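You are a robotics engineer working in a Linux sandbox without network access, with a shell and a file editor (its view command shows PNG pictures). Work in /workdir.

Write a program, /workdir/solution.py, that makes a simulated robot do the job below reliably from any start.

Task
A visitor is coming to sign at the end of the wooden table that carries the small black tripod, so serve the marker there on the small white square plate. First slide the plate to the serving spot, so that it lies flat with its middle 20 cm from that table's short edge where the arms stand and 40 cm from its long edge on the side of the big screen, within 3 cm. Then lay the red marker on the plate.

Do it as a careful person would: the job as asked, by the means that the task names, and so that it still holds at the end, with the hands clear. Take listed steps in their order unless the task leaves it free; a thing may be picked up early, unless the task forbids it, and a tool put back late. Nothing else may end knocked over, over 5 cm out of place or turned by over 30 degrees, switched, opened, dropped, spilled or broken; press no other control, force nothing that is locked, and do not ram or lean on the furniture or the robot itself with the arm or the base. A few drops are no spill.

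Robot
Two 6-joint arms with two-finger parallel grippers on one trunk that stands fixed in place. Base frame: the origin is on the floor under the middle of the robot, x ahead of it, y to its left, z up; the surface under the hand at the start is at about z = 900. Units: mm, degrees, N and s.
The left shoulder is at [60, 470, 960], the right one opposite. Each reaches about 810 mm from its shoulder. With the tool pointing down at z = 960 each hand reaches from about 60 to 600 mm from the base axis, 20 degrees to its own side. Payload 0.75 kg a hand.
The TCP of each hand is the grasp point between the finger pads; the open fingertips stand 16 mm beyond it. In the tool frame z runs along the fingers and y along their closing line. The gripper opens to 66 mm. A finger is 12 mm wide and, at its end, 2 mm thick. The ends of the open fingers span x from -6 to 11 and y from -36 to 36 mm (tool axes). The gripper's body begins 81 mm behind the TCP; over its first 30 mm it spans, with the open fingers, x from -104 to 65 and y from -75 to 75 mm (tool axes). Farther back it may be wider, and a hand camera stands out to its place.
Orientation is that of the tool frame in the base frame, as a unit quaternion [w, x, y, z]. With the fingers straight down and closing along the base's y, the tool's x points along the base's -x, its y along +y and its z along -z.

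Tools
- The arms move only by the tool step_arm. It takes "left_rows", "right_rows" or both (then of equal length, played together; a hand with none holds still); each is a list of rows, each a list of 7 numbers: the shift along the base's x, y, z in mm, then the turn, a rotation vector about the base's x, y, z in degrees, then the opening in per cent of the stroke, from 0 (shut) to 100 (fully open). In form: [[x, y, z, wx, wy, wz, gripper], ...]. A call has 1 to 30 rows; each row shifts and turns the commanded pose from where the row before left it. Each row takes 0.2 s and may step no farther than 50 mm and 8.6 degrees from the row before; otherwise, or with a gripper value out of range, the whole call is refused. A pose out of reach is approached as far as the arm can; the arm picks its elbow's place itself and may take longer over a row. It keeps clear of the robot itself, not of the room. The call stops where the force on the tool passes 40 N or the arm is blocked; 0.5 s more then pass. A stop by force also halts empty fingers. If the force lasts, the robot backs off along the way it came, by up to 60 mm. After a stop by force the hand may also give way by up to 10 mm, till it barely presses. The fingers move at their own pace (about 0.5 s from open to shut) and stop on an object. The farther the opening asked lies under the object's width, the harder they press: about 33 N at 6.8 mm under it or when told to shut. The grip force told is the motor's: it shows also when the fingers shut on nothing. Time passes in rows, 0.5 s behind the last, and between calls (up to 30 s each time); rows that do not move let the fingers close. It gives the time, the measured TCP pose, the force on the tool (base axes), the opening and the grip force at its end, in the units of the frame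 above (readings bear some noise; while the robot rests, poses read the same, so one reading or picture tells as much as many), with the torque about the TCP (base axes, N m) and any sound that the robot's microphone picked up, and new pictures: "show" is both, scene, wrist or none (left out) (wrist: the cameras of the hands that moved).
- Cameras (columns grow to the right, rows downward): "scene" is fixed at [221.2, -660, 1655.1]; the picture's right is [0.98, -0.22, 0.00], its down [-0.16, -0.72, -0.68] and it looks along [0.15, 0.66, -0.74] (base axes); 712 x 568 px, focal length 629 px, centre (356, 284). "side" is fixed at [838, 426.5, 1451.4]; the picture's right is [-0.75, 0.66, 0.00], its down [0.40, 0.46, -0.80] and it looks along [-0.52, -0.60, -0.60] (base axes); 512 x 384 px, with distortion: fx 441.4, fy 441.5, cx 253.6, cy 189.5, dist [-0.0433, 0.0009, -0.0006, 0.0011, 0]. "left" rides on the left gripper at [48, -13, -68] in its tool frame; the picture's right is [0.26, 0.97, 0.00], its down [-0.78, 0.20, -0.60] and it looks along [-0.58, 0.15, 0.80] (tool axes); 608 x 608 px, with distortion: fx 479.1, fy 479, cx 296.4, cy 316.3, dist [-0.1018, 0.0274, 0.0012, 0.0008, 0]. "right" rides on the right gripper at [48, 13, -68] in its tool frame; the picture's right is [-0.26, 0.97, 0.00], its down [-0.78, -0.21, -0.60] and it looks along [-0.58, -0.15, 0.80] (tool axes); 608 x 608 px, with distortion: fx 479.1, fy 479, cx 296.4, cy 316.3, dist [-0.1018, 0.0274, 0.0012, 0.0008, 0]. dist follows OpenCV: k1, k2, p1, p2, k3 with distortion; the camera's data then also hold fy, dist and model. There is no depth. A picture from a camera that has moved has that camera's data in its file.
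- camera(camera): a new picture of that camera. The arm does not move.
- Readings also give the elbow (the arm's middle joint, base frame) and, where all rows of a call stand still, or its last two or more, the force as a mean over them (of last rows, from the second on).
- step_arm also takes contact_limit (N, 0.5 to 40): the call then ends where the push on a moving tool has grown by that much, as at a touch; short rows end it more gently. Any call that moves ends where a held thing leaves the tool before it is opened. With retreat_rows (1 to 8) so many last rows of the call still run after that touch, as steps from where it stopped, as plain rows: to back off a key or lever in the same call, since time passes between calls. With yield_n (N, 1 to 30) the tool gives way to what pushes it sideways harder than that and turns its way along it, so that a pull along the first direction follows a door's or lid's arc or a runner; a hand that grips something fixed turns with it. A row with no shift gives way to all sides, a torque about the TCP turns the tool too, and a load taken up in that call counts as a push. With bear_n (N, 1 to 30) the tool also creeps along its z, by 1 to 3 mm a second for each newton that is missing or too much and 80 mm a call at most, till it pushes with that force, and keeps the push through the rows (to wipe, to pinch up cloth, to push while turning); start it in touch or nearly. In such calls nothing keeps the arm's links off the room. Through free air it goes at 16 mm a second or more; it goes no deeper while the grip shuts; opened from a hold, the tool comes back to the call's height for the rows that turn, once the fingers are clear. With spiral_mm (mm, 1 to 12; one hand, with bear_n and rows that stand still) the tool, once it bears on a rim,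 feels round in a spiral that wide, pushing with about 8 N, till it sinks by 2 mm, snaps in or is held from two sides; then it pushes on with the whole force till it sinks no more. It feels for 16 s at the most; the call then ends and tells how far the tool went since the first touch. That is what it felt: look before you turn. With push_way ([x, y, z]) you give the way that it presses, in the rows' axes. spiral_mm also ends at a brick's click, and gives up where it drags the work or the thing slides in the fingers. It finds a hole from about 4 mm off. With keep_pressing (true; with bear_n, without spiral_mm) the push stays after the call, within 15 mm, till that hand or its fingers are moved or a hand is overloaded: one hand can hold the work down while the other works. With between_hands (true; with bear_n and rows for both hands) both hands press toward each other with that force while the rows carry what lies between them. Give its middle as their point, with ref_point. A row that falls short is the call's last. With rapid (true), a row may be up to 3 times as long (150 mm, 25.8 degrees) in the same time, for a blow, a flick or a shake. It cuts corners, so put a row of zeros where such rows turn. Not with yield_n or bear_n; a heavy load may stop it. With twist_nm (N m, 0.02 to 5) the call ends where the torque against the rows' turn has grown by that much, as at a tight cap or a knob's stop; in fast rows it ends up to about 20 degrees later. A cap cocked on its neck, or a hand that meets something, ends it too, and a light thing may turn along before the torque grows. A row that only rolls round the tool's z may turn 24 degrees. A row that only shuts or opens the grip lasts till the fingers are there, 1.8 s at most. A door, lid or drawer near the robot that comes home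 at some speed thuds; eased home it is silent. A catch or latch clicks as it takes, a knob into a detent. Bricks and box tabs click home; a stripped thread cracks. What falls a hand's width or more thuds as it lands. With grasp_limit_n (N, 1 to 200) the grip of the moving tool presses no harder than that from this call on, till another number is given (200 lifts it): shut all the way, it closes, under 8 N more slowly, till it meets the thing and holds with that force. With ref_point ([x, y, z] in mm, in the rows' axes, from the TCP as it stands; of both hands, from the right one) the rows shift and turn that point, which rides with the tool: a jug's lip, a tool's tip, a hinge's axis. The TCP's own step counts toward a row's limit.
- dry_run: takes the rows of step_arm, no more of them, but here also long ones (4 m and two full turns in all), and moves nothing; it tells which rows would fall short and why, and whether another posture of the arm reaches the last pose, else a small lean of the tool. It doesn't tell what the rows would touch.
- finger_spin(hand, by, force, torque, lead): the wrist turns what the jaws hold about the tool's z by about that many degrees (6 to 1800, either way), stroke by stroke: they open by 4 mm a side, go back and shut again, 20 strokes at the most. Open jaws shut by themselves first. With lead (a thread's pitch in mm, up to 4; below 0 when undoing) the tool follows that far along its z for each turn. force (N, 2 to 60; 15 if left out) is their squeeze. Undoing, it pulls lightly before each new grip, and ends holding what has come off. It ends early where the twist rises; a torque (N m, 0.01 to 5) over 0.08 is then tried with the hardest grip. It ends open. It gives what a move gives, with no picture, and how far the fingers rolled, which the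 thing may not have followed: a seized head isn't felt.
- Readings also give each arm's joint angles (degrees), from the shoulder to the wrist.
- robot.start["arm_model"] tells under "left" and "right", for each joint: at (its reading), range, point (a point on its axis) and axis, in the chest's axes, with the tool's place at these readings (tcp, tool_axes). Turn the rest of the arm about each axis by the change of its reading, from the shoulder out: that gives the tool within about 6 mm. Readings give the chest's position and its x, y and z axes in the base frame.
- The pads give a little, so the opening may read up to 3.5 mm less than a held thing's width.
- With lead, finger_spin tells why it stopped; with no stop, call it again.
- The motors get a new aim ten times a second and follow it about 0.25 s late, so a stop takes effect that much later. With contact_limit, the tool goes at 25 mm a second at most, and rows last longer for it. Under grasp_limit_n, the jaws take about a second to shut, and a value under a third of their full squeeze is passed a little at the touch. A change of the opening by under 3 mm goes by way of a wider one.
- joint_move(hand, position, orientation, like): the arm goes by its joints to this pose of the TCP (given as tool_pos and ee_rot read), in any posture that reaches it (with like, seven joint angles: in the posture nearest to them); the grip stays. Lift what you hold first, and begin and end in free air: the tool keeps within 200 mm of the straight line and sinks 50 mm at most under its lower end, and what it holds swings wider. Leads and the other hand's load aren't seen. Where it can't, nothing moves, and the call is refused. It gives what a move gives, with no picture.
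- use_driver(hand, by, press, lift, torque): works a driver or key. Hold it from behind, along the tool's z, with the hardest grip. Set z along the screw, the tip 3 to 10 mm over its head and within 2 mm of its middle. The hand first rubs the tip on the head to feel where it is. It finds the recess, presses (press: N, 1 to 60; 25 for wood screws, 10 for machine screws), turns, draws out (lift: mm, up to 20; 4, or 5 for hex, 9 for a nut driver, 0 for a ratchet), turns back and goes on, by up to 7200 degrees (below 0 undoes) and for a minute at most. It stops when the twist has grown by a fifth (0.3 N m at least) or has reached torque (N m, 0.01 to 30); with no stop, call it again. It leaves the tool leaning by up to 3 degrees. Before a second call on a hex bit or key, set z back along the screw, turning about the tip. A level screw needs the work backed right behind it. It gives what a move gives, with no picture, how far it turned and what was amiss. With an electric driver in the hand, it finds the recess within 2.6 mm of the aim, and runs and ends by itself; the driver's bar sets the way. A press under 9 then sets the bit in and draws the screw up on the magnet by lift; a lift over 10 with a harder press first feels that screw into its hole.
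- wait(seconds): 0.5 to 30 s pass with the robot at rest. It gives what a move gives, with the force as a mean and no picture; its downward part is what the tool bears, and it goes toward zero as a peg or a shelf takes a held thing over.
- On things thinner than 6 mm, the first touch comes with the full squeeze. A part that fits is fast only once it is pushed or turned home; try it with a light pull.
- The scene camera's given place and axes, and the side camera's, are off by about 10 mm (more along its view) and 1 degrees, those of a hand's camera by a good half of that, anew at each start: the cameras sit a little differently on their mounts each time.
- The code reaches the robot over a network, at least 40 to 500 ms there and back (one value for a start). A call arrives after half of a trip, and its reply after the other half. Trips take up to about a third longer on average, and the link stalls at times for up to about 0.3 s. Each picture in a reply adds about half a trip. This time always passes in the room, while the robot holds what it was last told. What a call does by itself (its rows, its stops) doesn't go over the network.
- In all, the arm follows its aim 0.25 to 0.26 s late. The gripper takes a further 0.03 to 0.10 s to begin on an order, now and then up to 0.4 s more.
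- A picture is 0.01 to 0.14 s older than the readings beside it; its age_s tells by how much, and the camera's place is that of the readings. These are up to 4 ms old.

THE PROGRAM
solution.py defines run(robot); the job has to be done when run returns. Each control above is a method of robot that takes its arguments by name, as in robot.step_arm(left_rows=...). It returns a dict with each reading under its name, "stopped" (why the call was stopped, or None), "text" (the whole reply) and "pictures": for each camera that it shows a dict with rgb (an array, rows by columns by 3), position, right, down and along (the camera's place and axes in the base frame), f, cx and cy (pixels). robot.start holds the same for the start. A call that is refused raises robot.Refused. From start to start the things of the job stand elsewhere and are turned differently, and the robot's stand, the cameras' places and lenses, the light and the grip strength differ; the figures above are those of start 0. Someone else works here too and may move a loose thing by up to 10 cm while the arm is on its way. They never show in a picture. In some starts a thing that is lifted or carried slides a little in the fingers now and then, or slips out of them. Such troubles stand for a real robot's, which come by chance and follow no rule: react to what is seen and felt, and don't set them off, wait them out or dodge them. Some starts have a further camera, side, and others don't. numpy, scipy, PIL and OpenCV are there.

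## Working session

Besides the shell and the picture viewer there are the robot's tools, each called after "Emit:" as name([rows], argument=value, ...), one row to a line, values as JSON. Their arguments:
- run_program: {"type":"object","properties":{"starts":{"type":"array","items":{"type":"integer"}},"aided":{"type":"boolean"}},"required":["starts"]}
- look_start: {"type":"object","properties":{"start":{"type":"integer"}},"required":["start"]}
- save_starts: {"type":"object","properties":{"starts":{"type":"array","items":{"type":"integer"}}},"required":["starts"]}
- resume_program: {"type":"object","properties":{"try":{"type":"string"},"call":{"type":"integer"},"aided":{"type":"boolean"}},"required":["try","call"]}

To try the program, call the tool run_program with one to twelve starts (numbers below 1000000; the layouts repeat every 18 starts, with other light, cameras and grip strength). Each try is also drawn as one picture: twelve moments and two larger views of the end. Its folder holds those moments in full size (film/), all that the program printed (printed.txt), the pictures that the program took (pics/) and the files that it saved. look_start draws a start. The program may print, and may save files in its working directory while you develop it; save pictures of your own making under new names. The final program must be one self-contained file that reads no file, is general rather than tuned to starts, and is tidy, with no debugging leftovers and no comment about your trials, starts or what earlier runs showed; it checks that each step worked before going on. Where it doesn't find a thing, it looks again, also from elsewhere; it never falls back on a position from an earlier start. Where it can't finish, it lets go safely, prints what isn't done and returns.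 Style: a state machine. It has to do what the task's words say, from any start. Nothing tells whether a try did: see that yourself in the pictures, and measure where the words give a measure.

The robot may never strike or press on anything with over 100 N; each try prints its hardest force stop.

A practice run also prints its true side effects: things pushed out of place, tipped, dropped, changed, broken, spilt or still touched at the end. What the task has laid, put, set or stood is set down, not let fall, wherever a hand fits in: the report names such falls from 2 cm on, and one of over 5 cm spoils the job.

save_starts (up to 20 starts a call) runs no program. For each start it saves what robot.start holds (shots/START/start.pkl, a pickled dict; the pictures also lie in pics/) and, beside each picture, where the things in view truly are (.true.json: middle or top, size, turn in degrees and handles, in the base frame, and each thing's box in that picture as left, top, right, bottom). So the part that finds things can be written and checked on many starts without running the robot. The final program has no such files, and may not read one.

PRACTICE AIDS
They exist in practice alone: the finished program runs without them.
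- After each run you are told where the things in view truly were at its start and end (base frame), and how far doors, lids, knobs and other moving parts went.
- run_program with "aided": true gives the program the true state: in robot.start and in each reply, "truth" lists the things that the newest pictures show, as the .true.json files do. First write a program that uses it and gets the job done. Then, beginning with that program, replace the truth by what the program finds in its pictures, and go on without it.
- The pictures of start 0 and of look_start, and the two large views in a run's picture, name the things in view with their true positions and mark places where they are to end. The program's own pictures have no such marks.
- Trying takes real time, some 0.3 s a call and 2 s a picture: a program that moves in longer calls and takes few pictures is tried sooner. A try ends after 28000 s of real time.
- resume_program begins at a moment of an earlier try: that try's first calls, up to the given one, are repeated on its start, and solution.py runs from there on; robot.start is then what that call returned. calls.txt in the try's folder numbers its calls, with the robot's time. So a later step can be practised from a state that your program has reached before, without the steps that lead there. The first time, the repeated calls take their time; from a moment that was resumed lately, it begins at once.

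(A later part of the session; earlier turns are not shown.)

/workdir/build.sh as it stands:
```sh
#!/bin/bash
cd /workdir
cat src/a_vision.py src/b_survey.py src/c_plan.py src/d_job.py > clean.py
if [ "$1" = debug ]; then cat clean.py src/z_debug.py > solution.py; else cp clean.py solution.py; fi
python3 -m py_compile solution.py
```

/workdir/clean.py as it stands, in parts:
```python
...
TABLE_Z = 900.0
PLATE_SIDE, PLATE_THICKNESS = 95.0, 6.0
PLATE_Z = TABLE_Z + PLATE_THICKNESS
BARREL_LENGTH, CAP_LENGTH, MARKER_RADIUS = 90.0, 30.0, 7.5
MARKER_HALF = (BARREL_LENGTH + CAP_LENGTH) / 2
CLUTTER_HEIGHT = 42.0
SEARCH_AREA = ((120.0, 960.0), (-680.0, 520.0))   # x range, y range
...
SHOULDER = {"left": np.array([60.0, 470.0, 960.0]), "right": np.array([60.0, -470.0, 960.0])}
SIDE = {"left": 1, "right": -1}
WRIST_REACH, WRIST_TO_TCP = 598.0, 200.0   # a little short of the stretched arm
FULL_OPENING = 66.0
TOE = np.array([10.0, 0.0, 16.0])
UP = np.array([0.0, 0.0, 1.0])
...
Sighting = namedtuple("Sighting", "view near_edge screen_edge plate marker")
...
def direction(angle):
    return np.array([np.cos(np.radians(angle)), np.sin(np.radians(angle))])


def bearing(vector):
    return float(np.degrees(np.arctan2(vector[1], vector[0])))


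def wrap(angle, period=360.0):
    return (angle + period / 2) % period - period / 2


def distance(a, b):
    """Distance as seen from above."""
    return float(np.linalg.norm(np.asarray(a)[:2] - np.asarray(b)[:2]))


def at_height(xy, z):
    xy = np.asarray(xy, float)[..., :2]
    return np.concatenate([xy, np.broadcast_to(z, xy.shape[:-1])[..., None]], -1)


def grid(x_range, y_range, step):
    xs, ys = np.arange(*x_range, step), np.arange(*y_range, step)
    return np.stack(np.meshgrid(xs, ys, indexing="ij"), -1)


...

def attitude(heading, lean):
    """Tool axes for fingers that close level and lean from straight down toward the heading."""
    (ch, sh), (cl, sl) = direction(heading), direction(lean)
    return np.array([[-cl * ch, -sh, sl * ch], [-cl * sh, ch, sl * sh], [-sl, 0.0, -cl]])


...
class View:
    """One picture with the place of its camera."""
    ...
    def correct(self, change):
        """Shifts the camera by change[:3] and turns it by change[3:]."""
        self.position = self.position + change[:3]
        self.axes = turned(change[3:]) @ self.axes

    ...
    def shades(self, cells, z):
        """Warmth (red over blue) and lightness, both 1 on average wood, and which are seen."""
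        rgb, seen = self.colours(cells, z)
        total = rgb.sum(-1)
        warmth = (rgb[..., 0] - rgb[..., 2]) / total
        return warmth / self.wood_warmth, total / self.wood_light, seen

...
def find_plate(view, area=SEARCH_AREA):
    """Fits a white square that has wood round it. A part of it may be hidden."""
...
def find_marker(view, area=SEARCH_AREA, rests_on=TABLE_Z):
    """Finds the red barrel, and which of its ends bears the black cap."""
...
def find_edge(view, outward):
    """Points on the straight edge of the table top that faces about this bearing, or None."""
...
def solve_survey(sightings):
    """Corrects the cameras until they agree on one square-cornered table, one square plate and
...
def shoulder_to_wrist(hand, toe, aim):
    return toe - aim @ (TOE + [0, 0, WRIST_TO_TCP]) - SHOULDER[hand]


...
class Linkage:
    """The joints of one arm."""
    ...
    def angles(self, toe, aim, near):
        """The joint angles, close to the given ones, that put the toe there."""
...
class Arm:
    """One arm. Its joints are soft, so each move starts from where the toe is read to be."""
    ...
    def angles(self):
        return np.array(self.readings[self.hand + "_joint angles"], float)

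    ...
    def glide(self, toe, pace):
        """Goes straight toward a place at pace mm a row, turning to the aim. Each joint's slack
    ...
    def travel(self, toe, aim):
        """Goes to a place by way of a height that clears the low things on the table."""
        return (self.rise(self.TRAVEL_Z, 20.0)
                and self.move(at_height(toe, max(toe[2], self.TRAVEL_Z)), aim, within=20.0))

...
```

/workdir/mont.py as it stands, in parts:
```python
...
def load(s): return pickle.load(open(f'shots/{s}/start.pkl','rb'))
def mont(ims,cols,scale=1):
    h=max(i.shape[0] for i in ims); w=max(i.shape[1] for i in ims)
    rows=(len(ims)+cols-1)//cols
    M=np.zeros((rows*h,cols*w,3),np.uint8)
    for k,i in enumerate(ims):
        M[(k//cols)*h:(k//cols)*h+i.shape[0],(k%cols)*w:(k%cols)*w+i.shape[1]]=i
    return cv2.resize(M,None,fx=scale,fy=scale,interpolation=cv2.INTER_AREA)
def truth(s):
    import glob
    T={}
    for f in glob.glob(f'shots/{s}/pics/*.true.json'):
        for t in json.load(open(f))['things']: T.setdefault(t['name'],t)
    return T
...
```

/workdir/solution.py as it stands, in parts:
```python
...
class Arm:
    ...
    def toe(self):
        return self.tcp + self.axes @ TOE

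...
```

Emit:
run_program(starts=[11], aided=true)

```text
start 11: the program ran to its end; ended at 127 s after 70 calls; force stops 15, the hardest at 40 N; side effects: none; picture: runs/011_start11/film.png
truly, at the start (base frame, mm): coaster with transfer middle [515.0, -254.0, 903.0], turned -38.0 degrees; maple table top top [500.0, -210.0, 900.0], turned -90.0 degrees; red marker middle [706.0, 130.0, 907.0], turned -74.0 degrees; depth camera middle [504.0, 137.0, 919.0], turned -74.0 degrees; marker cap middle [648.0, 113.0, 907.0], turned -74.0 degrees; delivery slip middle [522.0, 422.0, 900.0], its own corners [[479.0, 523.0, 900.0], [505.0, 314.0, 901.0], [565.0, 321.0, 901.0], [539.0, 530.0, 900.0]], 100% lying open; table tripod second leg middle [717.0, -261.0, 940.0], turned to -0.0 degrees (shut 0.0, open 48.0)
truly, at the end (base frame, mm): coaster with transfer middle [515.0, -254.0, 903.0], turned -38.0 degrees; maple table top top [500.0, -210.0, 900.0], turned -90.0 degrees; red marker middle [706.0, 130.0, 907.0], turned -74.0 degrees; depth camera middle [504.0, 137.0, 919.0], turned -74.0 degrees; marker cap middle [648.0, 113.0, 907.0], turned -74.0 degrees; table tripod first leg middle [769.0, -156.0, 940.0], turned to -0.0 degrees (shut 0.0, open 48.0); table tripod second leg middle [717.0, -261.0, 940.0], turned to -0.0 degrees (shut 0.0, open 48.0); table tripod middle [777.0, -225.0, 1007.0], turned -90.0 degrees; keypad ent key middle [704.0, 236.0, 921.0], slid to -0.0 (shut 0.0, open 4.0); keypad tab key middle [728.0, 235.0, 921.0], slid to -0.0 (shut 0.0, open 4.0); keypad point key middle [705.0, 255.0, 921.0], slid to -0.0 (shut 0.0, open 4.0); keypad three key middle [728.0, 254.0, 921.0], slid to -0.0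 (shut 0.0, open 4.0); keypad sum key middle [751.0, 235.0, 921.0], slid to -0.0 (shut 0.0, open 4.0); keypad zero key middle [705.0, 284.0, 921.0], slid to -0.0 (shut 0.0, open 4.0); keypad six key middle [752.0, 254.0, 921.0], slid to -0.0 (shut 0.0, open 4.0); keypad two key middle [729.0, 273.0, 921.0], slid to -0.0 (shut 0.0, open 4.0)
truly, parts that move: table tripod second leg turns from 0 (shut) to 48 (open) degrees: -0 at the start, -0 to -0 on the way, -0 at the end; table tripod first leg turns from 0 (shut) to 48 (open) degrees: -0 at the start, -0 to -0 on the way, -0 at the end; keypad ent key slides from 0 (shut) to 4 (open) mm: -0 at the start, -0 to -0 on the way, -0 at the end; keypad tab key slides from 0 (shut) to 4 (open) mm: -0 at the start, -0 to -0 on the way, -0 at the end; keypad point key slides from 0 (shut) to 4 (open) mm: -0 at the start, -0 to -0 on the way, -0 at the end; keypad sum key slides from 0 (shut) to 4 (open) mm: -0 at the start, -0 to -0 on the way, -0 at the end; keypad three key slides from 0 (shut) to 4 (open) mm: -0 at the start, -0 to -0 on the way, -0 at the end; keypad plus key slides from 0 (shut) to 4 (open) mm: -0 at the start, -0 to -0 on the way, -0 at the end
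 after the stop); the commanded pose is now the measured one
The left arm was stopped: stopped in row 5 (left hand): the force on the tool passed its limit at 40 N (the readings are from after the stop); the commanded pose is now the measured one
0 (470, -40, 975) rms [27.3  3.1  7. ] z [-20. -13.   8.  -2.  -6.   1.   5.  -0.  -2.   5.  -7.   1.   4.  -0.
  -1.   3.] r 529.0
The left arm was stopped: stopped in row 6 (left hand): the force on the tool passed its limit at 40 N (the readings are from after the stop); the commanded pose is now the measured one
The left arm was stopped: stopped in row 5 (left hand): the force on the tool passed its limit at 40 N (the readings are from after the stop); the commanded pose is now the measured one
The left arm was stopped: stopped in row 6 (left hand): the force on the tool passed its limit at 40 N (the readings are from after the stop); the commanded pose is now the measured one
The left arm was stopped: stopped in row 6 (left hand): the force on the tool passed its limit at 40 N (the readings are from after the stop); the commanded pose is now the measured one
The left arm was stopped: stopped in row 5 (left hand): the force on the tool passed its limit at 40 N (the readings are from after the stop); the commanded pose is now the measured one
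3 (560, -40, 975) rms [2.7 5.1 9.1] z [ -4.  -7.  -4. -10. -24. -13.   9.   3. -12.   4.  -3.   6.   1.   1.
  -1. -10.] r 585.0
The left arm was stopped: stopped in row 3 (left hand): the force on the tool passed its limit at 40 N (the readings are from after the stop); the commanded pose is now the measured one
The left arm was stopped: stopped in row 5 (left hand): the force on the tool passed its limit at 40 N (the readings are from after the stop); the commanded pose is now the measured one
The left arm was stopped: stopped in row 6 (left hand): the force on the tool passed its limit at 40 N (the readings are from after the stop); the commanded pose is now the measured one
The left arm was stopped: stopped in row 6 (left hand): the force on the tool passed its limit at 40 N (the readings are from after the stop); the commanded pose is now the measured one
The left arm was stopped: stopped in row 6 (left hand): the force on the tool passed its limit at 40 N (the readings are from after the stop); the commanded pose is now the measured one
3 (470, -40, 975) rms [44.2  7.   8. ] z [ -7. -17. -11.  -9. -15.   1.   6.  -1.  -4.   4.  -6.  -3.  10.   3.
  -5.   3.] r 570.0
```

```bash
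cd /workdir && grep rms -A1 runs/011_start11/printed.txt | grep -v stopped; python3 - <<'E'
import pickle,numpy as np
from clean import *
np.set_printoptions(suppress=True,linewidth=200)
log=pickle.load(open('runs/011_start11/glide.pkl','rb'))
for settle,base,a,t,e,o,lead in log:
    aim=attitude(-45,48) if base[0]==560 else attitude(-55,36)
    r=lambda p:round(np.linalg.norm(shoulder_to_wrist('left',p,aim)))
    print(settle,r(a),r(t),'d',(t-a).round(),'e',e.round(),'F',round(np.linalg.norm(o['left_force'])),o['left_joint angles'][1],o['left_joint angles'][3],(o['stopped'] or '')[:17])
E
```

```text
0 (560, -40, 975) rms [3.2 6.  7.2] z [ -6. -13.  -1.  -1. -18. -11.   8.  -0.  -7.   1.  -1.   5.   2.  -1.
   1.  -5.] r 585.0
--
0 (470, -40, 975) rms [27.3  3.1  7. ] z [-20. -13.   8.  -2.  -6.   1.   5.  -0.  -2.   5.  -7.   1.   4.  -0.
  -1.   3.] r 529.0
--
3 (560, -40, 975) rms [2.7 5.1 9.1] z [ -4.  -7.  -4. -10. -24. -13.   9.   3. -12.   4.  -3.   6.   1.   1.
  -1. -10.] r 585.0
--
3 (470, -40, 975) rms [44.2  7.   8. ] z [ -7. -17. -11.  -9. -15.   1.   6.  -1.  -4.   4.  -6.  -3.  10.   3.
  -5.   3.] r 570.0
0 587 587 d [-9. -9. -3.] e [ 6.  7. -6.] F 29 48.1 38.5 stopped in row 4 
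0 584 585 d [-10.  -6.  12.] e [  5.   1. -13.] F 22 48.1 38.8 stopped in row 5 
0 583 588 d [ -4. -14.  -8.] e [ 1.  2. -1.] F 16 49.2 39.2 
0 587 587 d [ 0. -1. -8.] e [-1. -0. -1.] F 8 49.3 40.6 
0 586 576 d [12. 30. 14.] e [ -8. -22. -18.] F 31 48.4 42.9 stopped in row 5 
0 581 575 d [10. 27. 22.] e [  1.  -3. -11.] F 34 45.2 46.6 
0 574 591 d [ -4. -25.   5.] e [-3.  3.  8.] F 37 48.4 38.8 
0 589 590 d [ 3.  1. -1.] e [ 0.  0. -0.] F 25 49.0 37.8 
0 590 564 d [-4. 33. -2.] e [ 2. -3. -7.] F 34 41.9 52.6 
0 565 565 d [-0. -1. -2.] e [1. 1. 1.] F 35 41.7 53.4 
0 565 563 d [-9.  1. 15.] e [-1. -1. -1.] F 31 39.4 55.3 
0 562 564 d [ 5.  2. -1.] e [-2.  1.  5.] F 23 39.3 54.5 
0 563 585 d [ 14. -17.   3.] e [ 0. -0.  2.] F 36 46.4 40.7 
0 586 583 d [-1.  4.  1.] e [ 2. -3. -1.] F 35 46.6 40.3 
0 586 598 d [14. -6. -7.] e [-1.  1.  1.] F 38 51.7 31.7 
0 596 594 d [-0. -1. -8.] e [ 2.  1. -5.] F 38 52.0 33.4 
0 636 574 d [-118.  -12.   18.] e [109.  10. -20.] F 36 50.0 37.9 stopped in row 5 
0 630 573 d [-113.   -9.   25.] e [  3.  -2. -13.] F 28 32.2 67.4 
0 571 575 d [ -2. -11.  -9.] e [0. 2. 8.] F 12 32.8 67.7 
0 577 573 d [  2.  -1. -16.] e [-1.  1. -2.] F 9 34.1 68.5 
0 571 561 d [12. 29. 15.] e [ 1. -1. -6.] F 26 30.8 72.1 
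0 561 560 d [ 1.  6. 11.] e [-0. -2.  1.] F 24 29.1 73.1 
0 562 577 d [ -3. -27.  -8.] e [1. 4. 5.] F 25 32.6 68.0 
0 576 577 d [-1. -0.  2.] e [-2. -2. -0.] F 25 33.0 66.6 
0 577 549 d [-2. 35. -3.] e [-0. -0. -2.] F 25 27.3 76.8 
0 549 550 d [ 2. -4. -7.] e [-0.  1.  5.] F 6 27.6 77.6 
0 551 550 d [-8.  1. 11.] e [ 1. -1. -7.] F 9 27.1 77.1 
0 548 550 d [3. 2. 5.] e [ 1. -0.  1.] F 24 26.6 77.2 
0 551 571 d [ 12. -16.   7.] e [-2.  1.  4.] F 24 29.7 69.9 
0 571 569 d [ 1.  3. -1.] e [ 1. -1. -0.] F 22 29.8 70.0 
0 571 582 d [15. -7. -7.] e [ 0.  2. -1.] F 26 33.3 65.6 
0 581 579 d [-2. -1. -6.] e [ 1. -0.  3.] F 9 33.4 66.2 
3 593 587 d [-11.  -9. -17.] e [ 6.  5. -4.] F 22 47.9 38.9 stopped in row 6 
3 586 585 d [-10.  -4.  10.] e [ 4.  1. -7.] F 30 47.0 40.0 stopped in row 5 
3 585 588 d [ -4. -14. -15.] e [ 3.  3. -4.] F 33 49.9 38.2 
3 587 587 d [-1. -2. -4.] e [  0.   0. -10.] F 14 50.0 40.8 stopped in row 6 
3 584 576 d [10. 30. 23.] e [ -7. -19. -24.] F 26 48.5 43.5 stopped in row 6 
3 578 575 d [ 8. 24. 28.] e [  2.  -4. -13.] F 37 45.6 46.2 
3 575 591 d [ -5. -25.   7.] e [-2.  2.  9.] F 32 49.2 37.1 
3 591 590 d [ 2.  2. -2.] e [ 1. -1.  3.] F 9 49.3 37.0 
3 593 564 d [-5. 34. -6.] e [ -0.   1. -12.] F 10 41.2 54.5 
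3 560 565 d [ 2. -5.  3.] e [-1.  1.  4.] F 22 41.2 53.9 
3 565 563 d [-7.  1. 11.] e [ 1. -1. -3.] F 30 40.0 54.1 
3 563 564 d [3. 2. 1.] e [-0. -1.  6.] F 6 39.9 53.1 
3 566 585 d [ 13. -15.   1.] e [-1.  2.  1.] F 35 45.5 42.7 
3 584 583 d [-0.  2.  2.] e [-0. -2.  1.] F 15 45.5 42.0 
3 584 598 d [17. -7. -9.] e [ 0.  0. -1.] F 37 53.0 29.7 
3 597 594 d [-2.  0. -5.] e [  1.  -1. -10.] F 30 52.6 33.1 stopped in row 5 
3 642 574 d [-111.  -11.  -14.] e [105.  10.  -7.] F 13 51.0 32.9 stopped in row 5 
3 631 573 d [-109.   -9.   13.] e [ 96.   9. -17.] F 35 49.5 35.5 stopped in row 6 
3 621 575 d [-96. -22.  -5.] e [ 81.  19. -11.] F 29 49.2 37.8 stopped in row 6 
3 609 573 d [-80. -18.   3.] e [66. 15. -9.] F 36 47.9 41.1 stopped in row 6 
3 600 561 d [-55.  15.  22.] e [  3.  -0. -15.] F 31 38.8 54.1 
3 559 560 d [-2.  5. 19.] e [-0. -1.  1.] F 33 36.2 55.4 
3 562 577 d [ -3. -28.  -8.] e [-0.  4.  6.] F 32 40.5 48.1 
3 576 577 d [0. 0. 0.] e [ 1. -1. -1.] F 33 41.5 46.2 
3 578 549 d [-4. 34. -2.] e [-1. -1. -4.] F 27 33.9 60.8 
3 549 550 d [ 3. -3. -5.] e [-1.  2.  4.] F 11 34.0 61.1 
3 549 550 d [-6. -0. 12.] e [ 2. -0. -6.] F 19 33.4 60.9 
3 549 550 d [2. 2. 4.] e [-2.  1. -3.] F 9 33.2 60.9 
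3 547 571 d [ 14. -17.  11.] e [ 2.  0. 10.] F 31 37.7 49.9 
3 576 569 d [-3.  3. -7.] e [ 1. -2.  3.] F 24 37.7 50.2 
3 572 582 d [ 16.  -7. -11.] e [-3.  1. -5.] F 32 42.1 45.1 
3 578 579 d [ 2. -0. -2.] e [ 1. -1.  3.] F 23 42.8 43.8 
```

```bash
cd /workdir && cat clean.py > solution.py && cat >> solution.py <<'E'

def run(robot):
    import builtins
    out=[]; pr=builtins.print; globals()['print']=lambda *a:None
    arm=Arm(robot,'left',dict(robot.start))
    aim=attitude(-45,48); S=Arm.SLACK.copy()
    def at(r,z=960.):
        w=at_height(np.sqrt(r*r-(z+152-960)**2)*direction(-45),z+152-960)+SHOULDER['left']
        return w+aim@(TOE+[0,0,200])
    arm.travel(at(540,1000),aim)
    def rr(): return np.linalg.norm(shoulder_to_wrist('left',arm.toe,arm.axes))
    for name,sl in (('full',S),('noelbow',S*[1,1,1,0,1,1,1]),('none',S*1e-6)):
        arm.SLACK=sl
        for pace in (1.0,2.5,6.0,15.0):
            res=[]
            for r in (590,565,590,565,580,555):
                a=rr(); ok=arm.glide(at(r),pace)
                res.append(f"{a:.0f}>{rr():.0f}{'' if ok else '!'}({np.linalg.norm(arm.readings['left_force']):.0f})")
                if not ok and r<570: arm.glide(at(r),1.0)
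            pr(name,pace,*res)
E
```

```text
(no output)
```

Emit:
run_program(starts=[11], aided=true)

```text
start 11: the program ran to its end; ended at 254 s after 92 calls; force stops 22, the hardest at 40 N; side effects: none; picture: runs/012_start11/film.png
truly, at the start (base frame, mm): coaster with transfer middle [515.0, -254.0, 903.0], turned -38.0 degrees; maple table top top [500.0, -210.0, 900.0], turned -90.0 degrees; red marker middle [706.0, 130.0, 907.0], turned -74.0 degrees; depth camera middle [504.0, 137.0, 919.0], turned -74.0 degrees; marker cap middle [648.0, 113.0, 907.0], turned -74.0 degrees; delivery slip middle [522.0, 422.0, 900.0], its own corners [[479.0, 523.0, 900.0], [505.0, 314.0, 901.0], [565.0, 321.0, 901.0], [539.0, 530.0, 900.0]], 100% lying open; table tripod second leg middle [717.0, -261.0, 940.0], turned to -0.0 degrees (shut 0.0, open 48.0)
truly, at the end (base frame, mm): coaster with transfer middle [515.0, -254.0, 903.0], turned -38.0 degrees; maple table top top [500.0, -210.0, 900.0], turned -90.0 degrees; red marker middle [706.0, 130.0, 907.0], turned -74.0 degrees; depth camera middle [504.0, 137.0, 919.0], turned -74.0 degrees; marker cap middle [648.0, 113.0, 907.0], turned -74.0 degrees; table tripod first leg middle [769.0, -156.0, 940.0], turned to -0.0 degrees (shut 0.0, open 48.0); table tripod second leg middle [717.0, -261.0, 940.0], turned to -0.0 degrees (shut 0.0, open 48.0); keypad ent key middle [704.0, 236.0, 921.0], slid to -0.0 (shut 0.0, open 4.0); keypad tab key middle [728.0, 235.0, 921.0], slid to -0.0 (shut 0.0, open 4.0); table tripod middle [777.0, -225.0, 1007.0], turned -90.0 degrees; keypad point key middle [705.0, 255.0, 921.0], slid to -0.0 (shut 0.0, open 4.0); keypad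 sum key middle [751.0, 235.0, 921.0], slid to -0.0 (shut 0.0, open 4.0); keypad three key middle [728.0, 254.0, 921.0], slid to -0.0 (shut 0.0, open 4.0); keypad plus key middle [775.0, 234.0, 921.0], slid to -0.0 (shut 0.0, open 4.0); keypad zero key middle [705.0, 284.0, 921.0], slid to -0.0 (shut 0.0, open 4.0); keypad six key middle [752.0, 254.0, 921.0], slid to -0.0 (shut 0.0, open 4.0)
truly, parts that move: table tripod second leg turns from 0 (shut) to 48 (open) degrees: -0 at the start, -0 to -0 on the way, -0 at the end; table tripod first leg turns from 0 (shut) to 48 (open) degrees: -0 at the start, -0 to -0 on the way, -0 at the end; keypad ent key slides from 0 (shut) to 4 (open) mm: -0 at the start, -0 to -0 on the way, -0 at the end; keypad tab key slides from 0 (shut) to 4 (open) mm: -0 at the start, -0 to -0 on the way, -0 at the end; keypad point key slides from 0 (shut) to 4 (open) mm: -0 at the start, -0 to -0 on the way, -0 at the end; keypad three key slides from 0 (shut) to 4 (open) mm: -0 at the start, -0 to -0 on the way, -0 at the end; keypad sum key slides from 0 (shut) to 4 (open) mm: -0 at the start, -0 to -0 on the way, -0 at the end; keypad zero key slides from 0 (shut) to 4 (open) mm: -0 at the start, -0 to -0 on the way, -0 at the end
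full 1.0 540>587(37) 587>584!(4) 582>591(30) 591>589!(20) 586>585!(12) 585>583!(24)
full 2.5 558>589(37) 589>586!(30) 583>590(38) 590>586!(34) 568>579(32) 579>555(32)
full 6.0 555>588(36) 588>566(35) 566>590(37) 590>566(35) 566>579(34) 579>555(33)
full 15.0 555>590(35) 590>567(34) 567>587(36) 587>567(34) 567>578(30) 578>557(31)
noelbow 1.0 557>588(37) 588>586!(28) 583>590(37) 590>588!(29) 587>586!(14) 586>585!(17)
noelbow 2.5 583>591(27) 591>588!(23) 586>590(1) 590>588!(32) 586>585!(8) 585>558(33)
noelbow 6.0 558>586(36) 586>568(35) 568>587(35) 587>569(36) 569>577(33) 577>558(34)
noelbow 15.0 558>585(36) 585>570(35) 570>587(35) 587>568(34) 568>576(33) 576>559(32)
none 1.0 559>587(37) 587>565(34) 565>591(38) 591>586!(3) 567>579(35) 579>557(26)
none 2.5 557>589(37) 589>566(35) 566>591(37) 591>566(36) 566>580(34) 580>555(31)
none 6.0 555>590(36) 590>565(35) 565>589(38) 589>567(36) 567>580(35) 580>555(32)
none 15.0 555>589(36) 589>566(34) 566>590(36) 590>566(34) 566>578(31) 578>559(34)
```

```bash
cd /workdir && python3 - <<'E'
import pickle,numpy as np
from clean import *
np.set_printoptions(suppress=True,linewidth=200,precision=2)
D=pickle.load(open('fr.pkl','rb'))
for k,(Q,C) in D.items():
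    E=C-Q; dq=np.diff(Q,axis=0,prepend=Q[:1]); s=''
    for b in range(3):
        sl=slice(2+26*b,27+26*b)
        s+=f' | q1 {Q[sl,1].mean():.0f} q3 {Q[sl,3].mean():.0f}:'
        for j in (1,3):
            up=E[sl,j][dq[sl,j]>0.25]; dn=E[sl,j][dq[sl,j]<-0.25]
            s+=f' {(up.mean()-dn.mean())/2:.2f}'
    print(k,s)
L=pickle.load(open('runs/010_start11/log.pkl','rb')); s=L[0][2]; K=Linkage(s['arm_model']['left'],s['chest position'])
log=pickle.load(open('runs/011_start11/glide.pkl','rb'))
prev=None
for settle,base,a,t,e,o,lead in log:
    q=np.array(o['left_joint angles'])
    aim=attitude(-45,48) if base[0]==560 or settle==3 else attitude(-55,36)
    if prev is not None and not o['stopped'] and not prev[2]:
        qt=K.angles(t,aim,q); flip=np.sign(lead-prev[1]).round()
        if np.abs(qt-q).max()<5: print(settle,'q1',q[1],'want',(qt-prev[0])[[1,3]],'flip',flip[[1,3]],'short',(qt-q)[[1,3,5]])
    prev=(q,lead,o['stopped'])
E
```

```text
('009_start0', 'left')  | q1 9 q3 87: 1.03 0.39 | q1 21 q3 83: 1.18 0.43 | q1 6 q3 83: 0.96 0.45
('009_start0', 'right')  | q1 9 q3 88: 1.12 0.54 | q1 21 q3 83: 1.15 0.41 | q1 6 q3 83: 1.03 0.48
('009_start20', 'left')  | q1 9 q3 88: 1.11 0.63 | q1 21 q3 84: 1.13 0.56 | q1 6 q3 83: 0.88 0.48
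('009_start20', 'right')  | q1 9 q3 88: 1.15 0.50 | q1 21 q3 83: 1.18 0.50 | q1 6 q3 82: 0.91 0.46
0 q1 49.3 want [0.26 0.96] flip [0. 1.] short [ 0.16 -0.44  0.21]
0 q1 48.4 want [ 4.95 -9.75] flip [ 1. -1.] short [ 1.75 -1.95  0.28]
0 q1 49.0 want [ 0.71 -1.26] flip [0. 0.] short [ 0.11 -0.26  0.31]
0 q1 41.9 want [-8.56 16.29] flip [-1.  1.] short [-1.46  1.49 -0.5 ]
0 q1 41.7 want [-0.09  0.83] flip [0. 0.] short [0.11 0.03 0.09]
0 q1 39.4 want [-2.12  1.04] flip [0. 0.] short [ 0.18 -0.86  0.92]
0 q1 39.3 want [ 0.61 -1.21] flip [ 1. -1.] short [ 0.71 -0.41 -0.17]
0 q1 46.4 want [  6.99 -13.36] flip [0. 0.] short [-0.11  0.44 -0.29]
0 q1 46.6 want [-1.25  2.03] flip [-1.  1.] short [-1.45  2.43 -1.15]
0 q1 51.7 want [  6.01 -10.15] flip [ 1. -1.] short [ 0.91 -1.55  0.67]
0 q1 52.0 want [-0.16  1.81] flip [-1.  1.] short [-0.46  0.11  0.08]
3 q1 49.2 want [ 4.55 -9.35] flip [ 1. -1.] short [ 0.95 -0.25 -0.62]
3 q1 49.3 want [-0.09  0.44] flip [0. 0.] short [-0.19  0.54  0.21]
3 q1 41.2 want [-8.86 17.09] flip [-1.  1.] short [-0.76 -0.41  0.3 ]
3 q1 41.2 want [ 0.61 -1.07] flip [ 1. -1.] short [ 0.61 -0.47  0.09]
3 q1 40.0 want [-1.62  0.54] flip [-1.  1.] short [-0.42  0.34  0.02]
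3 q1 39.9 want [ 0.01 -0.01] flip [ 0. -1.] short [ 0.11  0.99 -1.07]
3 q1 45.5 want [  6.39 -11.96] flip [1. 0.] short [ 0.79 -1.56  1.01]
3 q1 45.5 want [-0.35  0.03] flip [-1.  0.] short [-0.35  0.73 -0.25]
3 q1 53.0 want [  7.11 -11.85] flip [1. 0.] short [-0.39  0.45 -0.13]
```

```bash
cd /workdir && cat > exp3.py <<'E'
import numpy as np
from scipy.spatial.transform import Rotation
def run(robot):
    def st(tag,rows,**k):
        o=robot.step_arm(left_rows=rows,**k)
        R=Rotation.from_quat(np.roll(o['left_ee_rot'],-1)).as_matrix(); toe=np.array(o['left_tool_pos'])+R@[10,0,16]
        print(tag,toe.round(1),'w',o['left_grip_width'],'g',o['left_grasp_force'],o.get('heard') or '',o['stopped'] or '')
    Z=[0,0,0,0,0,0,0]
    for lim in (2,3,5,8,12):
        st(f'lim {lim}',[Z]*4,grasp_limit_n=lim)
        st(' down',[[0,0,-6 if lim==2 else -8,0,0,0,0]]*3)
        for k in range(4): st(' bear',[Z]*8,bear_n=2,push_way=[0,0,-1])
        st(' up',[[0,0,8,0,0,0,0]]*4)
        T={t['name']:t for t in robot.camera(camera='left')['truth']}
        print('   ',[(T[n]['centre'],T[n]['tilt']) for n in('red marker','marker cap') if n in T])
E
cp exp3.py solution.py
```

```text
(no output)
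```

Emit:
resume_program(try="010_start0", call=54, aided=true)

```text
start 0: the program ran to its end; ended at 146 s after 40 calls; force stops 0; side effects: marker is still touched; picture: runs/013_start0/film.png
truly, at the start (base frame, mm): coaster with transfer middle [364.0, -144.0, 903.0], turned -34.0 degrees; maple table top top [400.0, -210.0, 900.0], turned -90.0 degrees; red marker middle [606.0, 130.0, 907.0], turned -74.0 degrees; depth camera middle [404.0, 137.0, 919.0], turned -74.0 degrees; marker cap middle [548.0, 113.0, 907.0], turned -74.0 degrees; keypad ent key middle [604.0, 236.0, 921.0], slid to -0.0 (shut 0.0, open 4.0); delivery slip middle [422.0, 422.0, 900.0], its own corners [[379.0, 523.0, 900.0], [405.0, 314.0, 901.0], [465.0, 321.0, 901.0], [439.0, 530.0, 900.0]], 100% lying open; keypad point key middle [605.0, 255.0, 921.0], slid to -0.0 (shut 0.0, open 4.0); table tripod second leg middle [617.0, -261.0, 940.0], turned to -0.0 degrees (shut 0.0, open 48.0); keypad zero key middle [605.0, 284.0, 921.0], slid to -0.0 (shut 0.0, open 4.0); keypad tab key middle [628.0, 235.0, 921.0], slid to -0.0 (shut 0.0, open 4.0); keypad three key middle [628.0, 254.0, 921.0], slid to -0.0 (shut 0.0, open 4.0); right key middle [606.0, 318.0, 921.0], slid to -0.0 (shut 0.0, open 4.0); keypad two key middle [629.0, 273.0, 921.0], slid to -0.0 (shut 0.0, open 4.0); keypad one key middle [629.0, 292.0, 921.0], slid to -0.0 (shut 0.0, open 4.0); keypad sum key middle [651.0, 235.0, 921.0], slid to -0.0 (shut 0.0, open 4.0)
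truly, at the end (base frame, mm): coaster with transfer middle [447.0, -49.0, 903.0], turned -35.0 degrees; maple table top top [400.0, -210.0, 900.0], turned -90.0 degrees; red marker middle [452.0, -67.0, 923.0], turned -151.0 degrees; marker cap middle [423.0, -14.0, 925.0], turned -151.0 degrees; depth camera middle [404.0, 137.0, 919.0], turned -74.0 degrees; table tripod first leg middle [669.0, -156.0, 940.0], turned to -0.0 degrees (shut 0.0, open 48.0); table tripod second leg middle [617.0, -261.0, 940.0], turned to -0.0 degrees (shut 0.0, open 48.0); table tripod middle [677.0, -225.0, 1007.0], turned -90.0 degrees; keypad ent key middle [604.0, 236.0, 921.0], slid to -0.0 (shut 0.0, open 4.0); keypad tab key middle [628.0, 235.0, 921.0], slid to -0.0 (shut 0.0, open 4.0); keypad point key middle [605.0, 255.0, 921.0], slid to -0.0 (shut 0.0, open 4.0); keypad sum key middle [651.0, 235.0, 921.0], slid to -0.0 (shut 0.0, open 4.0); keypad three key middle [628.0, 254.0, 921.0], slid to -0.0 (shut 0.0, open 4.0); table tripod third leg middle [741.0, -253.0, 940.0], turned to -0.0 degrees (shut 0.0, open 48.0); keypad plus key middle [675.0, 234.0, 921.0], slid to -0.0 (shut 0.0, open 4.0); keypad six key middle [652.0, 254.0, 921.0], slid to -0.0 (shut 0.0, open 4.0)
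truly, parts that move: keypad ent key slides from 0 (shut) to 4 (open) mm: -0 at the start, -0 to -0 on the way, -0 at the end; keypad point key slides from 0 (shut) to 4 (open) mm: -0 at the start, -0 to -0 on the way, -0 at the end; table tripod second leg turns from 0 (shut) to 48 (open) degrees: -0 at the start, -0 to -0 on the way, -0 at the end; keypad zero key slides from 0 (shut) to 4 (open) mm: -0 at the start, -0 to -0 on the way, -0 at the end; keypad tab key slides from 0 (shut) to 4 (open) mm: -0 at the start, -0 to -0 on the way, -0 at the end; keypad three key slides from 0 (shut) to 4 (open) mm: -0 at the start, -0 to -0 on the way, -0 at the end; right key slides from 0 (shut) to 4 (open) mm: -0 at the start, -0 to -0 on the way, -0 at the end; keypad two key slides from 0 (shut) to 4 (open) mm: -0 at the start, -0 to -0 on the way, -0 at the end
lim 2 [445.  -54.  930.7] w 13.4 g 5.0  
 down [445.7 -54.7 917.6] w 13.4 g 4.3  
 bear [445.4 -54.4 912.3] w 13.4 g 4.6  
 bear [445.1 -54.7 907.2] w 13.4 g 4.5  
 bear [445.2 -54.5 905.6] w 13.5 g 3.3  
 bear [445.4 -55.  905.5] w 13.5 g 3.5  
 up [443.8 -53.5 918.6] w 13.5 g 3.6  
    [([455.0, -66.0, 926.0], 89), ([426.0, -13.0, 928.0], 89)]
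lim 3 [443.7 -53.9 919.4] w 13.5 g 3.5  
 down [444.9 -55.6 910.5] w 13.5 g 3.3  
 bear [445.2 -56.  905.6] w 13.5 g 3.3  
 bear [445.6 -56.5 905.1] w 13.5 g 3.5  
 bear [445.5 -56.5 905.1] w 13.5 g 3.8  
 bear [445.5 -56.5 905. ] w 13.5 g 3.6  
 up [442.7 -54.1 916.3] w 13.5 g 3.9  
    [([454.0, -66.0, 924.0], 89), ([425.0, -13.0, 926.0], 89)]
lim 5 [442.9 -54.2 917.1] w 13.5 g 3.6  
 down [444.5 -54.7 906.2] w 13.5 g 3.4  
 bear [445.1 -55.8 904.9] w 13.5 g 2.9  
 bear [445.6 -56.6 904.8] w 13.5 g 3.3  
 bear [445.5 -56.6 904.8] w 13.5 g 3.0  
 bear [445.5 -56.5 904.8] w 13.5 g 3.0  
 up [442.4 -52.8 912.8] w 13.5 g 3.1  
    [([453.0, -65.0, 921.0], 88), ([424.0, -12.0, 923.0], 88)]
lim 8 [442.3 -53.2 913.5] w 13.3 g 6.1  
 down [443.8 -55.9 907. ] w 13.3 g 6.0  
 bear [444.1 -57.1 904.7] w 13.3 g 6.4  
 bear [444.1 -57.1 904.7] w 13.3 g 5.7  
 bear [444.  -57.1 904.7] w 13.3 g 6.7  
 bear [444.  -57.2 904.7] w 13.3 g 5.9  
 up [441.6 -54.5 915. ] w 13.3 g 6.0  
    [([453.0, -67.0, 923.0], 88), ([424.0, -13.0, 925.0], 88)]
lim 12 [441.5 -55.  917.9] w 12.7 g 12.5  
 down [442.6 -56.8 909.8] w 12.7 g 12.4  
 bear [442.9 -57.1 905. ] w 12.7 g 11.8  
 bear [443.5 -58.  904.8] w 12.7 g 12.8  
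 bear [443.7 -58.3 904.8] w 12.7 g 12.6  
 bear [443.9 -58.5 904.8] w 12.7 g 12.7  
 up [441.1 -55.2 915.2] w 12.7 g 12.0  
    [([452.0, -67.0, 923.0], 88), ([423.0, -14.0, 925.0], 88)]
```

```bash
cd /workdir && cat > src/c_plan.py <<'E'


# -------------------------------------------------------------------------------- planning

Hold = namedtuple("Hold", "hand heading lean opening")
Slide = namedtuple("Slide", "hold route")
# The toe grips so far ahead of the marker's middle; the marker is laid at another heading.
Pick = namedtuple("Pick", "hold toe ahead lay_heading")


class Clutter:
    """How far each place on the table is from the dark things that stand on it."""
    STEP, MARGIN = 3.0, 30.0

    def __init__(self, views, marker):
        cells = grid(*SEARCH_AREA, self.STEP)
        shown = np.zeros(cells.shape[:2], bool)
        free = shown.copy()
        for view in views:
            _, light, seen = view.shades(cells, TABLE_Z + 5)
            dark = cv2.dilate((seen & (light < 0.5)).astype(np.uint8), np.ones((3, 3))) > 0
            shown |= seen
            free |= seen & ~dark
        if marker:
            along, across = ((cells - marker.centre) @ direction(marker.yaw + a) for a in (0, 90))
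            free |= (abs(along) < MARKER_HALF + 12) & (abs(across) < MARKER_RADIUS + 10)
        self.room = self.STEP * cv2.distanceTransform((free | ~shown).astype(np.uint8),
                                                      cv2.DIST_L2, 5)

    def gaps(self, balls):
        """Clearance of balls (x, y, z, radius) from the clutter."""
        index = np.rint((balls[:, :2] - np.array(SEARCH_AREA)[:, 0]) / self.STEP).astype(int)
        beside = self.room[tuple(np.clip(index, 0, np.array(self.room.shape) - 1).T)]
        above = balls[:, 2] - TABLE_Z - CLUTTER_HEIGHT
        return np.where(above > 0, np.hypot(beside, above), beside) - balls[:, 3]

    def crowding(self, balls):
        """0 for balls that keep well clear, 1 for each that just touches."""
        return float(np.sum(np.clip(1 - self.gaps(balls) / self.MARGIN, 0, None) ** 2))


def hand_balls(hold, toe):
    """Balls round the low parts of a hand: camera, mount, fingers and the ends of their rail."""
    half, camera = hold.opening / 2, -14 * SIDE[hold.hand]
    finger = [(5, half + 2, 12, 5), (8, half + 6, -8, 12), (14, half + 10, -36, 18),
              (10, 58, -96, 22)]
    balls = np.array([(53, camera, -75, 15), (50, camera, -100, 15), (-80, 0, -110, 30)] +
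                     [(x, sign * y, z, r) for x, y, z, r in finger for sign in (-1, 1)], float)
    balls[:, :3] = toe + (balls[:, :3] - TOE) @ attitude(hold.heading, hold.lean).T
    return balls


def shoulder_to_wrist(hand, toe, aim):
    return toe - aim @ (TOE + [0, 0, WRIST_TO_TCP]) - SHOULDER[hand]


def nearest_reached(hand, toe, aim):
    """The place itself, or the nearest at that height that the arm reaches. Only close to the
    table may the arm stretch fully."""
    arm = shoulder_to_wrist(hand, toe, aim)
    reach = np.interp(toe[2] - TABLE_Z, [40, 100], [FULL_REACH, EASY_REACH])
    excess = np.linalg.norm(arm[:2]) - np.sqrt(reach ** 2 - arm[2] ** 2)
    return toe - at_height(max(excess, 0.0) * direction(bearing(arm)), 0.0)


def strain(hold, toe):
    """How awkward a place is: a nearly stretched arm moves coarsely and takes its own friction
    for a blow. Infinite out of reach."""
    arm = shoulder_to_wrist(hold.hand, toe, attitude(hold.heading, hold.lean))
    if (np.linalg.norm(arm) > FULL_REACH or np.linalg.norm(arm[:2]) < 170
            or abs(wrap(hold.heading - bearing(arm))) > 105):
        return np.inf
    return (max(np.linalg.norm(arm) - EASY_REACH, 0.0) / 15) ** 3


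def along_route(route, longest_step):
    """Evenly spaced places on each leg of a route, each with its share of the whole way."""
    places = [route[0]]
    for a, b in zip(route, route[1:]):
        places += list(np.linspace(a, b, int(distance(a, b) / longest_step) + 2)[1:])
    gone = np.cumsum([distance(a, b) + 1e-6 for a, b in zip(places, places[1:])])
    return list(zip(places[1:], gone / gone[-1]))


def plan_route(start, end, cost_at):
    """The cheapest way from start to end, straight or by one corner: its cost and its places.
    cost_at(place, share of the way) is the cost of passing there."""
    options = []
    for corner in [(start + end) / 2] + [start + r * direction(a)
                                         for r in (20, 45, 90) for a in range(0, 360, 30)]:
        length = distance(start, corner) + distance(corner, end)
        cost = sum(cost_at(*step) for step in along_route([start, corner, end], 12.0))
        options.append((cost + length / 25, [start, corner, end]))
    return min(options, key=lambda option: option[0])


def plan_slide(clutter, plate, spot):
    """Chooses the hand and its lean for pressing on the plate, and the plate's way."""
    ends = [at_height(p, PLATE_Z) for p in (plate.centre, spot)]
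    options = []
    for hand, turn, lean in product(SHOULDER, range(-30, 31, 10), range(24, MAX_LEAN + 1, 3)):
        hold = Hold(hand, bearing(ends[1] - SHOULDER[hand]) + turn, lean, 24.0)
        cost = sum(strain(hold, toe + 20 * UP) + 2 * clutter.crowding(hand_balls(hold, toe))
                   for toe in ends)
        options.append((cost + lean / 10 + (turn / 20) ** 2, hold))
    cost, hold = min(options)
    if cost == np.inf:
        return None
    rim = np.array([direction(plate.yaw + a) * PLATE_SIDE / 2 + direction(plate.yaw + a + 90) * s
                    for a in range(0, 360, 90) for s in np.arange(-3, 3) * PLATE_SIDE / 6])

    def cost_at(place, _):
        toe = at_height(place, PLATE_Z)
        load = np.column_stack([at_height(place + rim, PLATE_Z), np.zeros(len(rim))])
        return clutter.crowding(np.vstack([load, hand_balls(hold, toe)])) + 0.2 * strain(hold, toe)

    return Slide(hold, plan_route(plate.centre, spot, cost_at)[1])


def plan_pick(clutter, marker, goal, plate_yaw):
    """Chooses a grip on the barrel from which the marker can also be laid at the goal. At the
    edge of the arm's reach the fingers come down askew and turn the marker as they shut."""
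    options = []
    for hand, lean in product(SHOULDER, range(15, MAX_LEAN + 1, 3)):
        lays = []
        for turn in range(-60, 61, 10):
            hold = Hold(hand, bearing(goal - SHOULDER[hand]) + turn, lean, 30.0)
            off_diagonal = wrap(hold.heading - plate_yaw - 45, 90)
            lays.append(((turn / 45) ** 2 + (off_diagonal / 45) ** 2 + strain(hold, goal + 25 * UP)
                         + 3 * clutter.crowding(hand_balls(hold, goal)), hold.heading))
        lay_cost, lay_heading = min(lays)
        for flip, askew, tailward in product((0, 180), range(-35, 36, 5), (-7, 0, 10)):
            toe = at_height(middle_of(marker) + tailward * direction(marker.yaw), TABLE_Z)
            hold = Hold(hand, wrap(marker.yaw + flip + askew), lean, FULL_OPENING)
            effort = lay_cost + strain(hold, toe + 25 * UP)
            if effort == np.inf:
                continue
            for opening in (FULL_OPENING, 54.0, 42.0):
                hold = hold._replace(opening=opening)
                along, across = abs(direction(askew))
                slack = opening / 2 * along - 15 * across - MARKER_RADIUS
                cost = (effort + ((lean - 21) / 20) ** 2 + (askew / 20) ** 2 + (tailward / 15) ** 2
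                        + (10 / max(slack, 1.0)) ** 2 + 3 * clutter.crowding(hand_balls(hold, toe)))
                options.append((cost, Pick(hold, toe, -tailward if flip else tailward, lay_heading)))
    return min(options, key=lambda option: option[0])[1] if options else None


def plan_carry(clutter, pick, goal):
    """Toe places and headings that take the held marker to the goal, as low as is safe."""
    turn = wrap(pick.lay_heading - pick.hold.heading)
    end = goal[:2] + pick.ahead * direction(pick.lay_heading)
    options = []
    for z in TABLE_Z + np.array([30.0, 36.0, 42.0]):

        def cost_at(place, share):
            hold = pick.hold._replace(heading=pick.hold.heading + share * turn, opening=15.0)
            toe = at_height(place, z)
            load = [(*(place + (s - pick.ahead) * direction(hold.heading)), z, MARKER_RADIUS)
                    for s in np.linspace(-MARKER_HALF, MARKER_HALF, 7) * 1.1]
            return (clutter.crowding(np.vstack([load, hand_balls(hold, toe)]))
                    + 0.2 * strain(hold, toe))

        cost, route = plan_route(pick.toe[:2], end, cost_at)
        options.append((cost + (z - TABLE_Z) / 8, z, route))
    _, z, route = min(options, key=lambda option: option[:2])
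    return [(at_height(place, z), pick.hold.heading + share * turn)
            for place, share in [(route[0], 0.0)] + along_route(route, 80.0)]


def resting_places(hand, cameras, targets):
    """Toe places and headings for an idle hand, those that hide the targets least first.
    From the last two in the list below, its camera overlooks the table."""
    options = []
    for rank, (inward, out, up) in enumerate([(35, 320, 160), (0, 320, 160), (-40, 320, 160),
                                              (20, 400, 190), (50, 400, 190)]):
        heading = -SIDE[hand] * inward
        toe = at_height(SHOULDER[hand][:2] + out * direction(heading), TABLE_Z + up)
        wrist = toe + 215 * UP
        elbow = at_height(SHOULDER[hand], wrist[2])
        balls = [(toe + 30 * UP, 60), (toe + 115 * UP, 120)]
        balls += [(elbow + share * (wrist - elbow), 75) for share in (0.4, 0.6, 0.8, 1.0)]
        hiding = 0.0
        for camera, target, (centre, radius) in product(cameras, targets, balls):
            sight = at_height(target, TABLE_Z) - camera
            miss = np.linalg.norm(np.cross(centre - camera, sight)) / np.linalg.norm(sight)
            hiding += max(0.0, radius + 30 - miss)
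        options.append((hiding + 10 * rank, rank, toe, heading))
    return [option[2:] for option in sorted(options)]
E
python3 - <<'E'
p='/workdir/src/a_vision.py'
s=open(p).read()
s=s.replace("WRIST_REACH, WRIST_TO_TCP = 598.0, 200.0   # a little short of the stretched arm","EASY_REACH, FULL_REACH = 552.0, 596.0   # from the shoulder to the wrist\nWRIST_TO_TCP = 200.0\nMAX_LEAN = 48                           # any more, and the hand's camera nears the table")
s=s.replace('''def attitude(heading''','''def middle_of(marker):
    """The marker's point of balance, between the middle of the whole and that of the barrel."""
    return marker.centre + CAP_LENGTH / 4 * direction(marker.yaw)


def attitude(heading''')
open(p,'w').write(s)
E
cat > ev4.py <<'E'
import sys,time
from mont import load,truth,mont
from clean import *
ims=[]
for s in map(int,sys.argv[1:]):
    d=load(s);T=truth(s); t0=time.time()
    V=[View(c,p) for c,p in d['pictures'].items()]
    S=[Sighting(v,*((find_edge(v,180),find_edge(v,-90)) if v.name not in SHOULDER else (None,None)),find_plate(v),find_marker(v)) for v in V]
    spot,ch=solve_survey(S)
    for v in V: v.correct(ch[v.name])
    V.sort(key=lambda v:v.name in SHOULDER)
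    p=find_plate(V[0]) or find_plate(V[1]);m=find_marker(V[0]) or find_marker(V[1]); C=Clutter(V,m); t1=time.time()
    sl=plan_slide(C,p,spot); t2=time.time(); goal=at_height(spot,PLATE_Z); pk=plan_pick(C,m,goal,p.yaw); t3=time.time(); ca=plan_carry(C,pk,goal)
    r=lambda h,t:round(np.linalg.norm(shoulder_to_wrist(h.hand,t,attitude(h.heading,h.lean))))
    H=lambda h:f'{h.hand[0]} h{h.heading:.0f} l{h.lean} o{h.opening:.0f}'
    print(s,spot.round(),H(sl.hold),'r',r(sl.hold,goal),(sl.route[1]-p.centre).round(),'|',H(pk.hold),'a',pk.ahead,'lay',round(pk.lay_heading),'r',r(pk.hold,pk.toe),'gap',C.gaps(hand_balls(pk.hold,pk.toe)).min().round(),'| z',ca[0][0][2],[(r(pk.hold._replace(heading=h),t),round(C.gaps(hand_balls(pk.hold._replace(heading=h,opening=15),t)).min())) for t,h in ca],round(time.time()-t3,1))
    im=cv2.cvtColor(np.clip(C.room*8,0,255).astype(np.uint8),cv2.COLOR_GRAY2BGR)
    f=lambda q:(int((q[1]+680)/3),int((q[0]-120)/3))
    cv2.polylines(im,[np.array([f(p.centre+67*direction(p.yaw+45+90*i)) for i in range(4)])],True,(255,0,0))
    cv2.polylines(im,[np.array([f(q) for q in sl.route])],False,(255,0,0))
    cv2.polylines(im,[np.array([f(q) for q,_ in ca])],False,(0,0,255))
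    cv2.line(im,f(m.centre-60*direction(m.yaw)),f(m.centre+60*direction(m.yaw)),(0,0,255),3)
    for b in hand_balls(pk.hold,pk.toe): cv2.circle(im,f(b),int(b[3]/3),(0,160,0))
    ims.append(np.ascontiguousarray(im[::-1,::-1]))
cv2.imwrite('pics/t.png',mont(ims,4))
E
./build.sh debug; python3 ev4.py 0 1 2 5 6 7 8 11 29 47 25 16 | cut -c1-220
```

```text
0 [448. -57.] r h47 l24 o24 r 510 [42. 46.] | l h1 l39 o66 a 10 lay -64 r 555 gap 18.0 | z 930.0 [(562, 35), (555, 22), (553, 24), (546, 32), (547, 36), (557, 51)] 0.3
1 [501.   1.] r h47 l33 o24 r 552 [ 31. 125.] | l h16 l48 o66 a 0 lay -47 r 560 gap 16.0 | z 930.0 [(565, 25), (548, 30), (521, 30), (506, 35), (504, 50)] 0.3
2 [448.  47.] r h53 l33 o24 r 553 [19. 60.] | l h15 l27 o66 a 0 lay -57 r 545 gap 40.0 | z 930.0 [(554, 57), (542, 48), (536, 53), (517, 63), (515, 69)] 0.3
5 [450. -50.] r h47 l24 o24 r 516 [-29.  78.] | l h5 l36 o66 a 0 lay -63 r 561 gap 20.0 | z 930.0 [(568, 35), (559, 26), (557, 34), (547, 46), (554, 51)] 0.3
6 [499.  -5.] r h47 l33 o24 r 547 [-26. 101.] | l h-4 l39 o66 a 10 lay -47 r 559 gap 17.0 | z 930.0 [(566, 34), (561, 21), (559, 28), (548, 45), (548, 64)] 0.3
7 [548.  50.] r h47 l48 o24 r 568 [-17.  10.] | l h1 l48 o66 a 10 lay -51 r 556 gap 5.0 | z 930.0 [(561, 23), (572, 27), (543, 26), (525, 36), (518, 48)] 0.3
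8 [500.   3.] r h47 l33 o24 r 553 [-20.   0.] | l h-4 l39 o66 a 10 lay -37 r 557 gap 19.0 | z 930.0 [(564, 34), (560, 22), (559, 31), (548, 50), (545, 75)] 0.3
11 [548. -53.] r h41 l33 o24 r 549 [ 16. 104.] | l h-19 l48 o66 a -7 lay -47 r 573 gap -4.0 | z 942.0 [(581, 21), (571, 15), (564, 14), (564, 21), (570, 53)] 0.3
29 [554. -49.] r h40 l33 o24 r 556 [ 18. 103.] | l h-19 l48 o66 a -7 lay -46 r 577 gap -4.0 | z 942.0 [(585, 21), (567, 15), (562, 14), (563, 19), (572, 49)] 0.3
47 [546. -52.] r h41 l33 o24 r 548 [ 16. 102.] | l h-18 l48 o66 a -7 lay -47 r 573 gap -7.0 | z 942.0 [(581, 20), (570, 15), (562, 15), (562, 24), (568, 54)] 0.3
25 [541.  59.] r h48 l48 o24 r 570 [-17.  10.] | l h12 l45 o66 a 0 lay -50 r 559 gap 7.0 | z 930.0 [(566, 24), (548, 19), (536, 28), (513, 35), (507, 46)] 0.3
16 [448.  52.] r h53 l36 o24 r 546 [-22.  39.] | l h17 l24 o66 a 0 lay -37 r 550 gap 42.0 | z 930.0 [(558, 60), (539, 48), (527, 47), (521, 69), (523, 93)] 0.3
```

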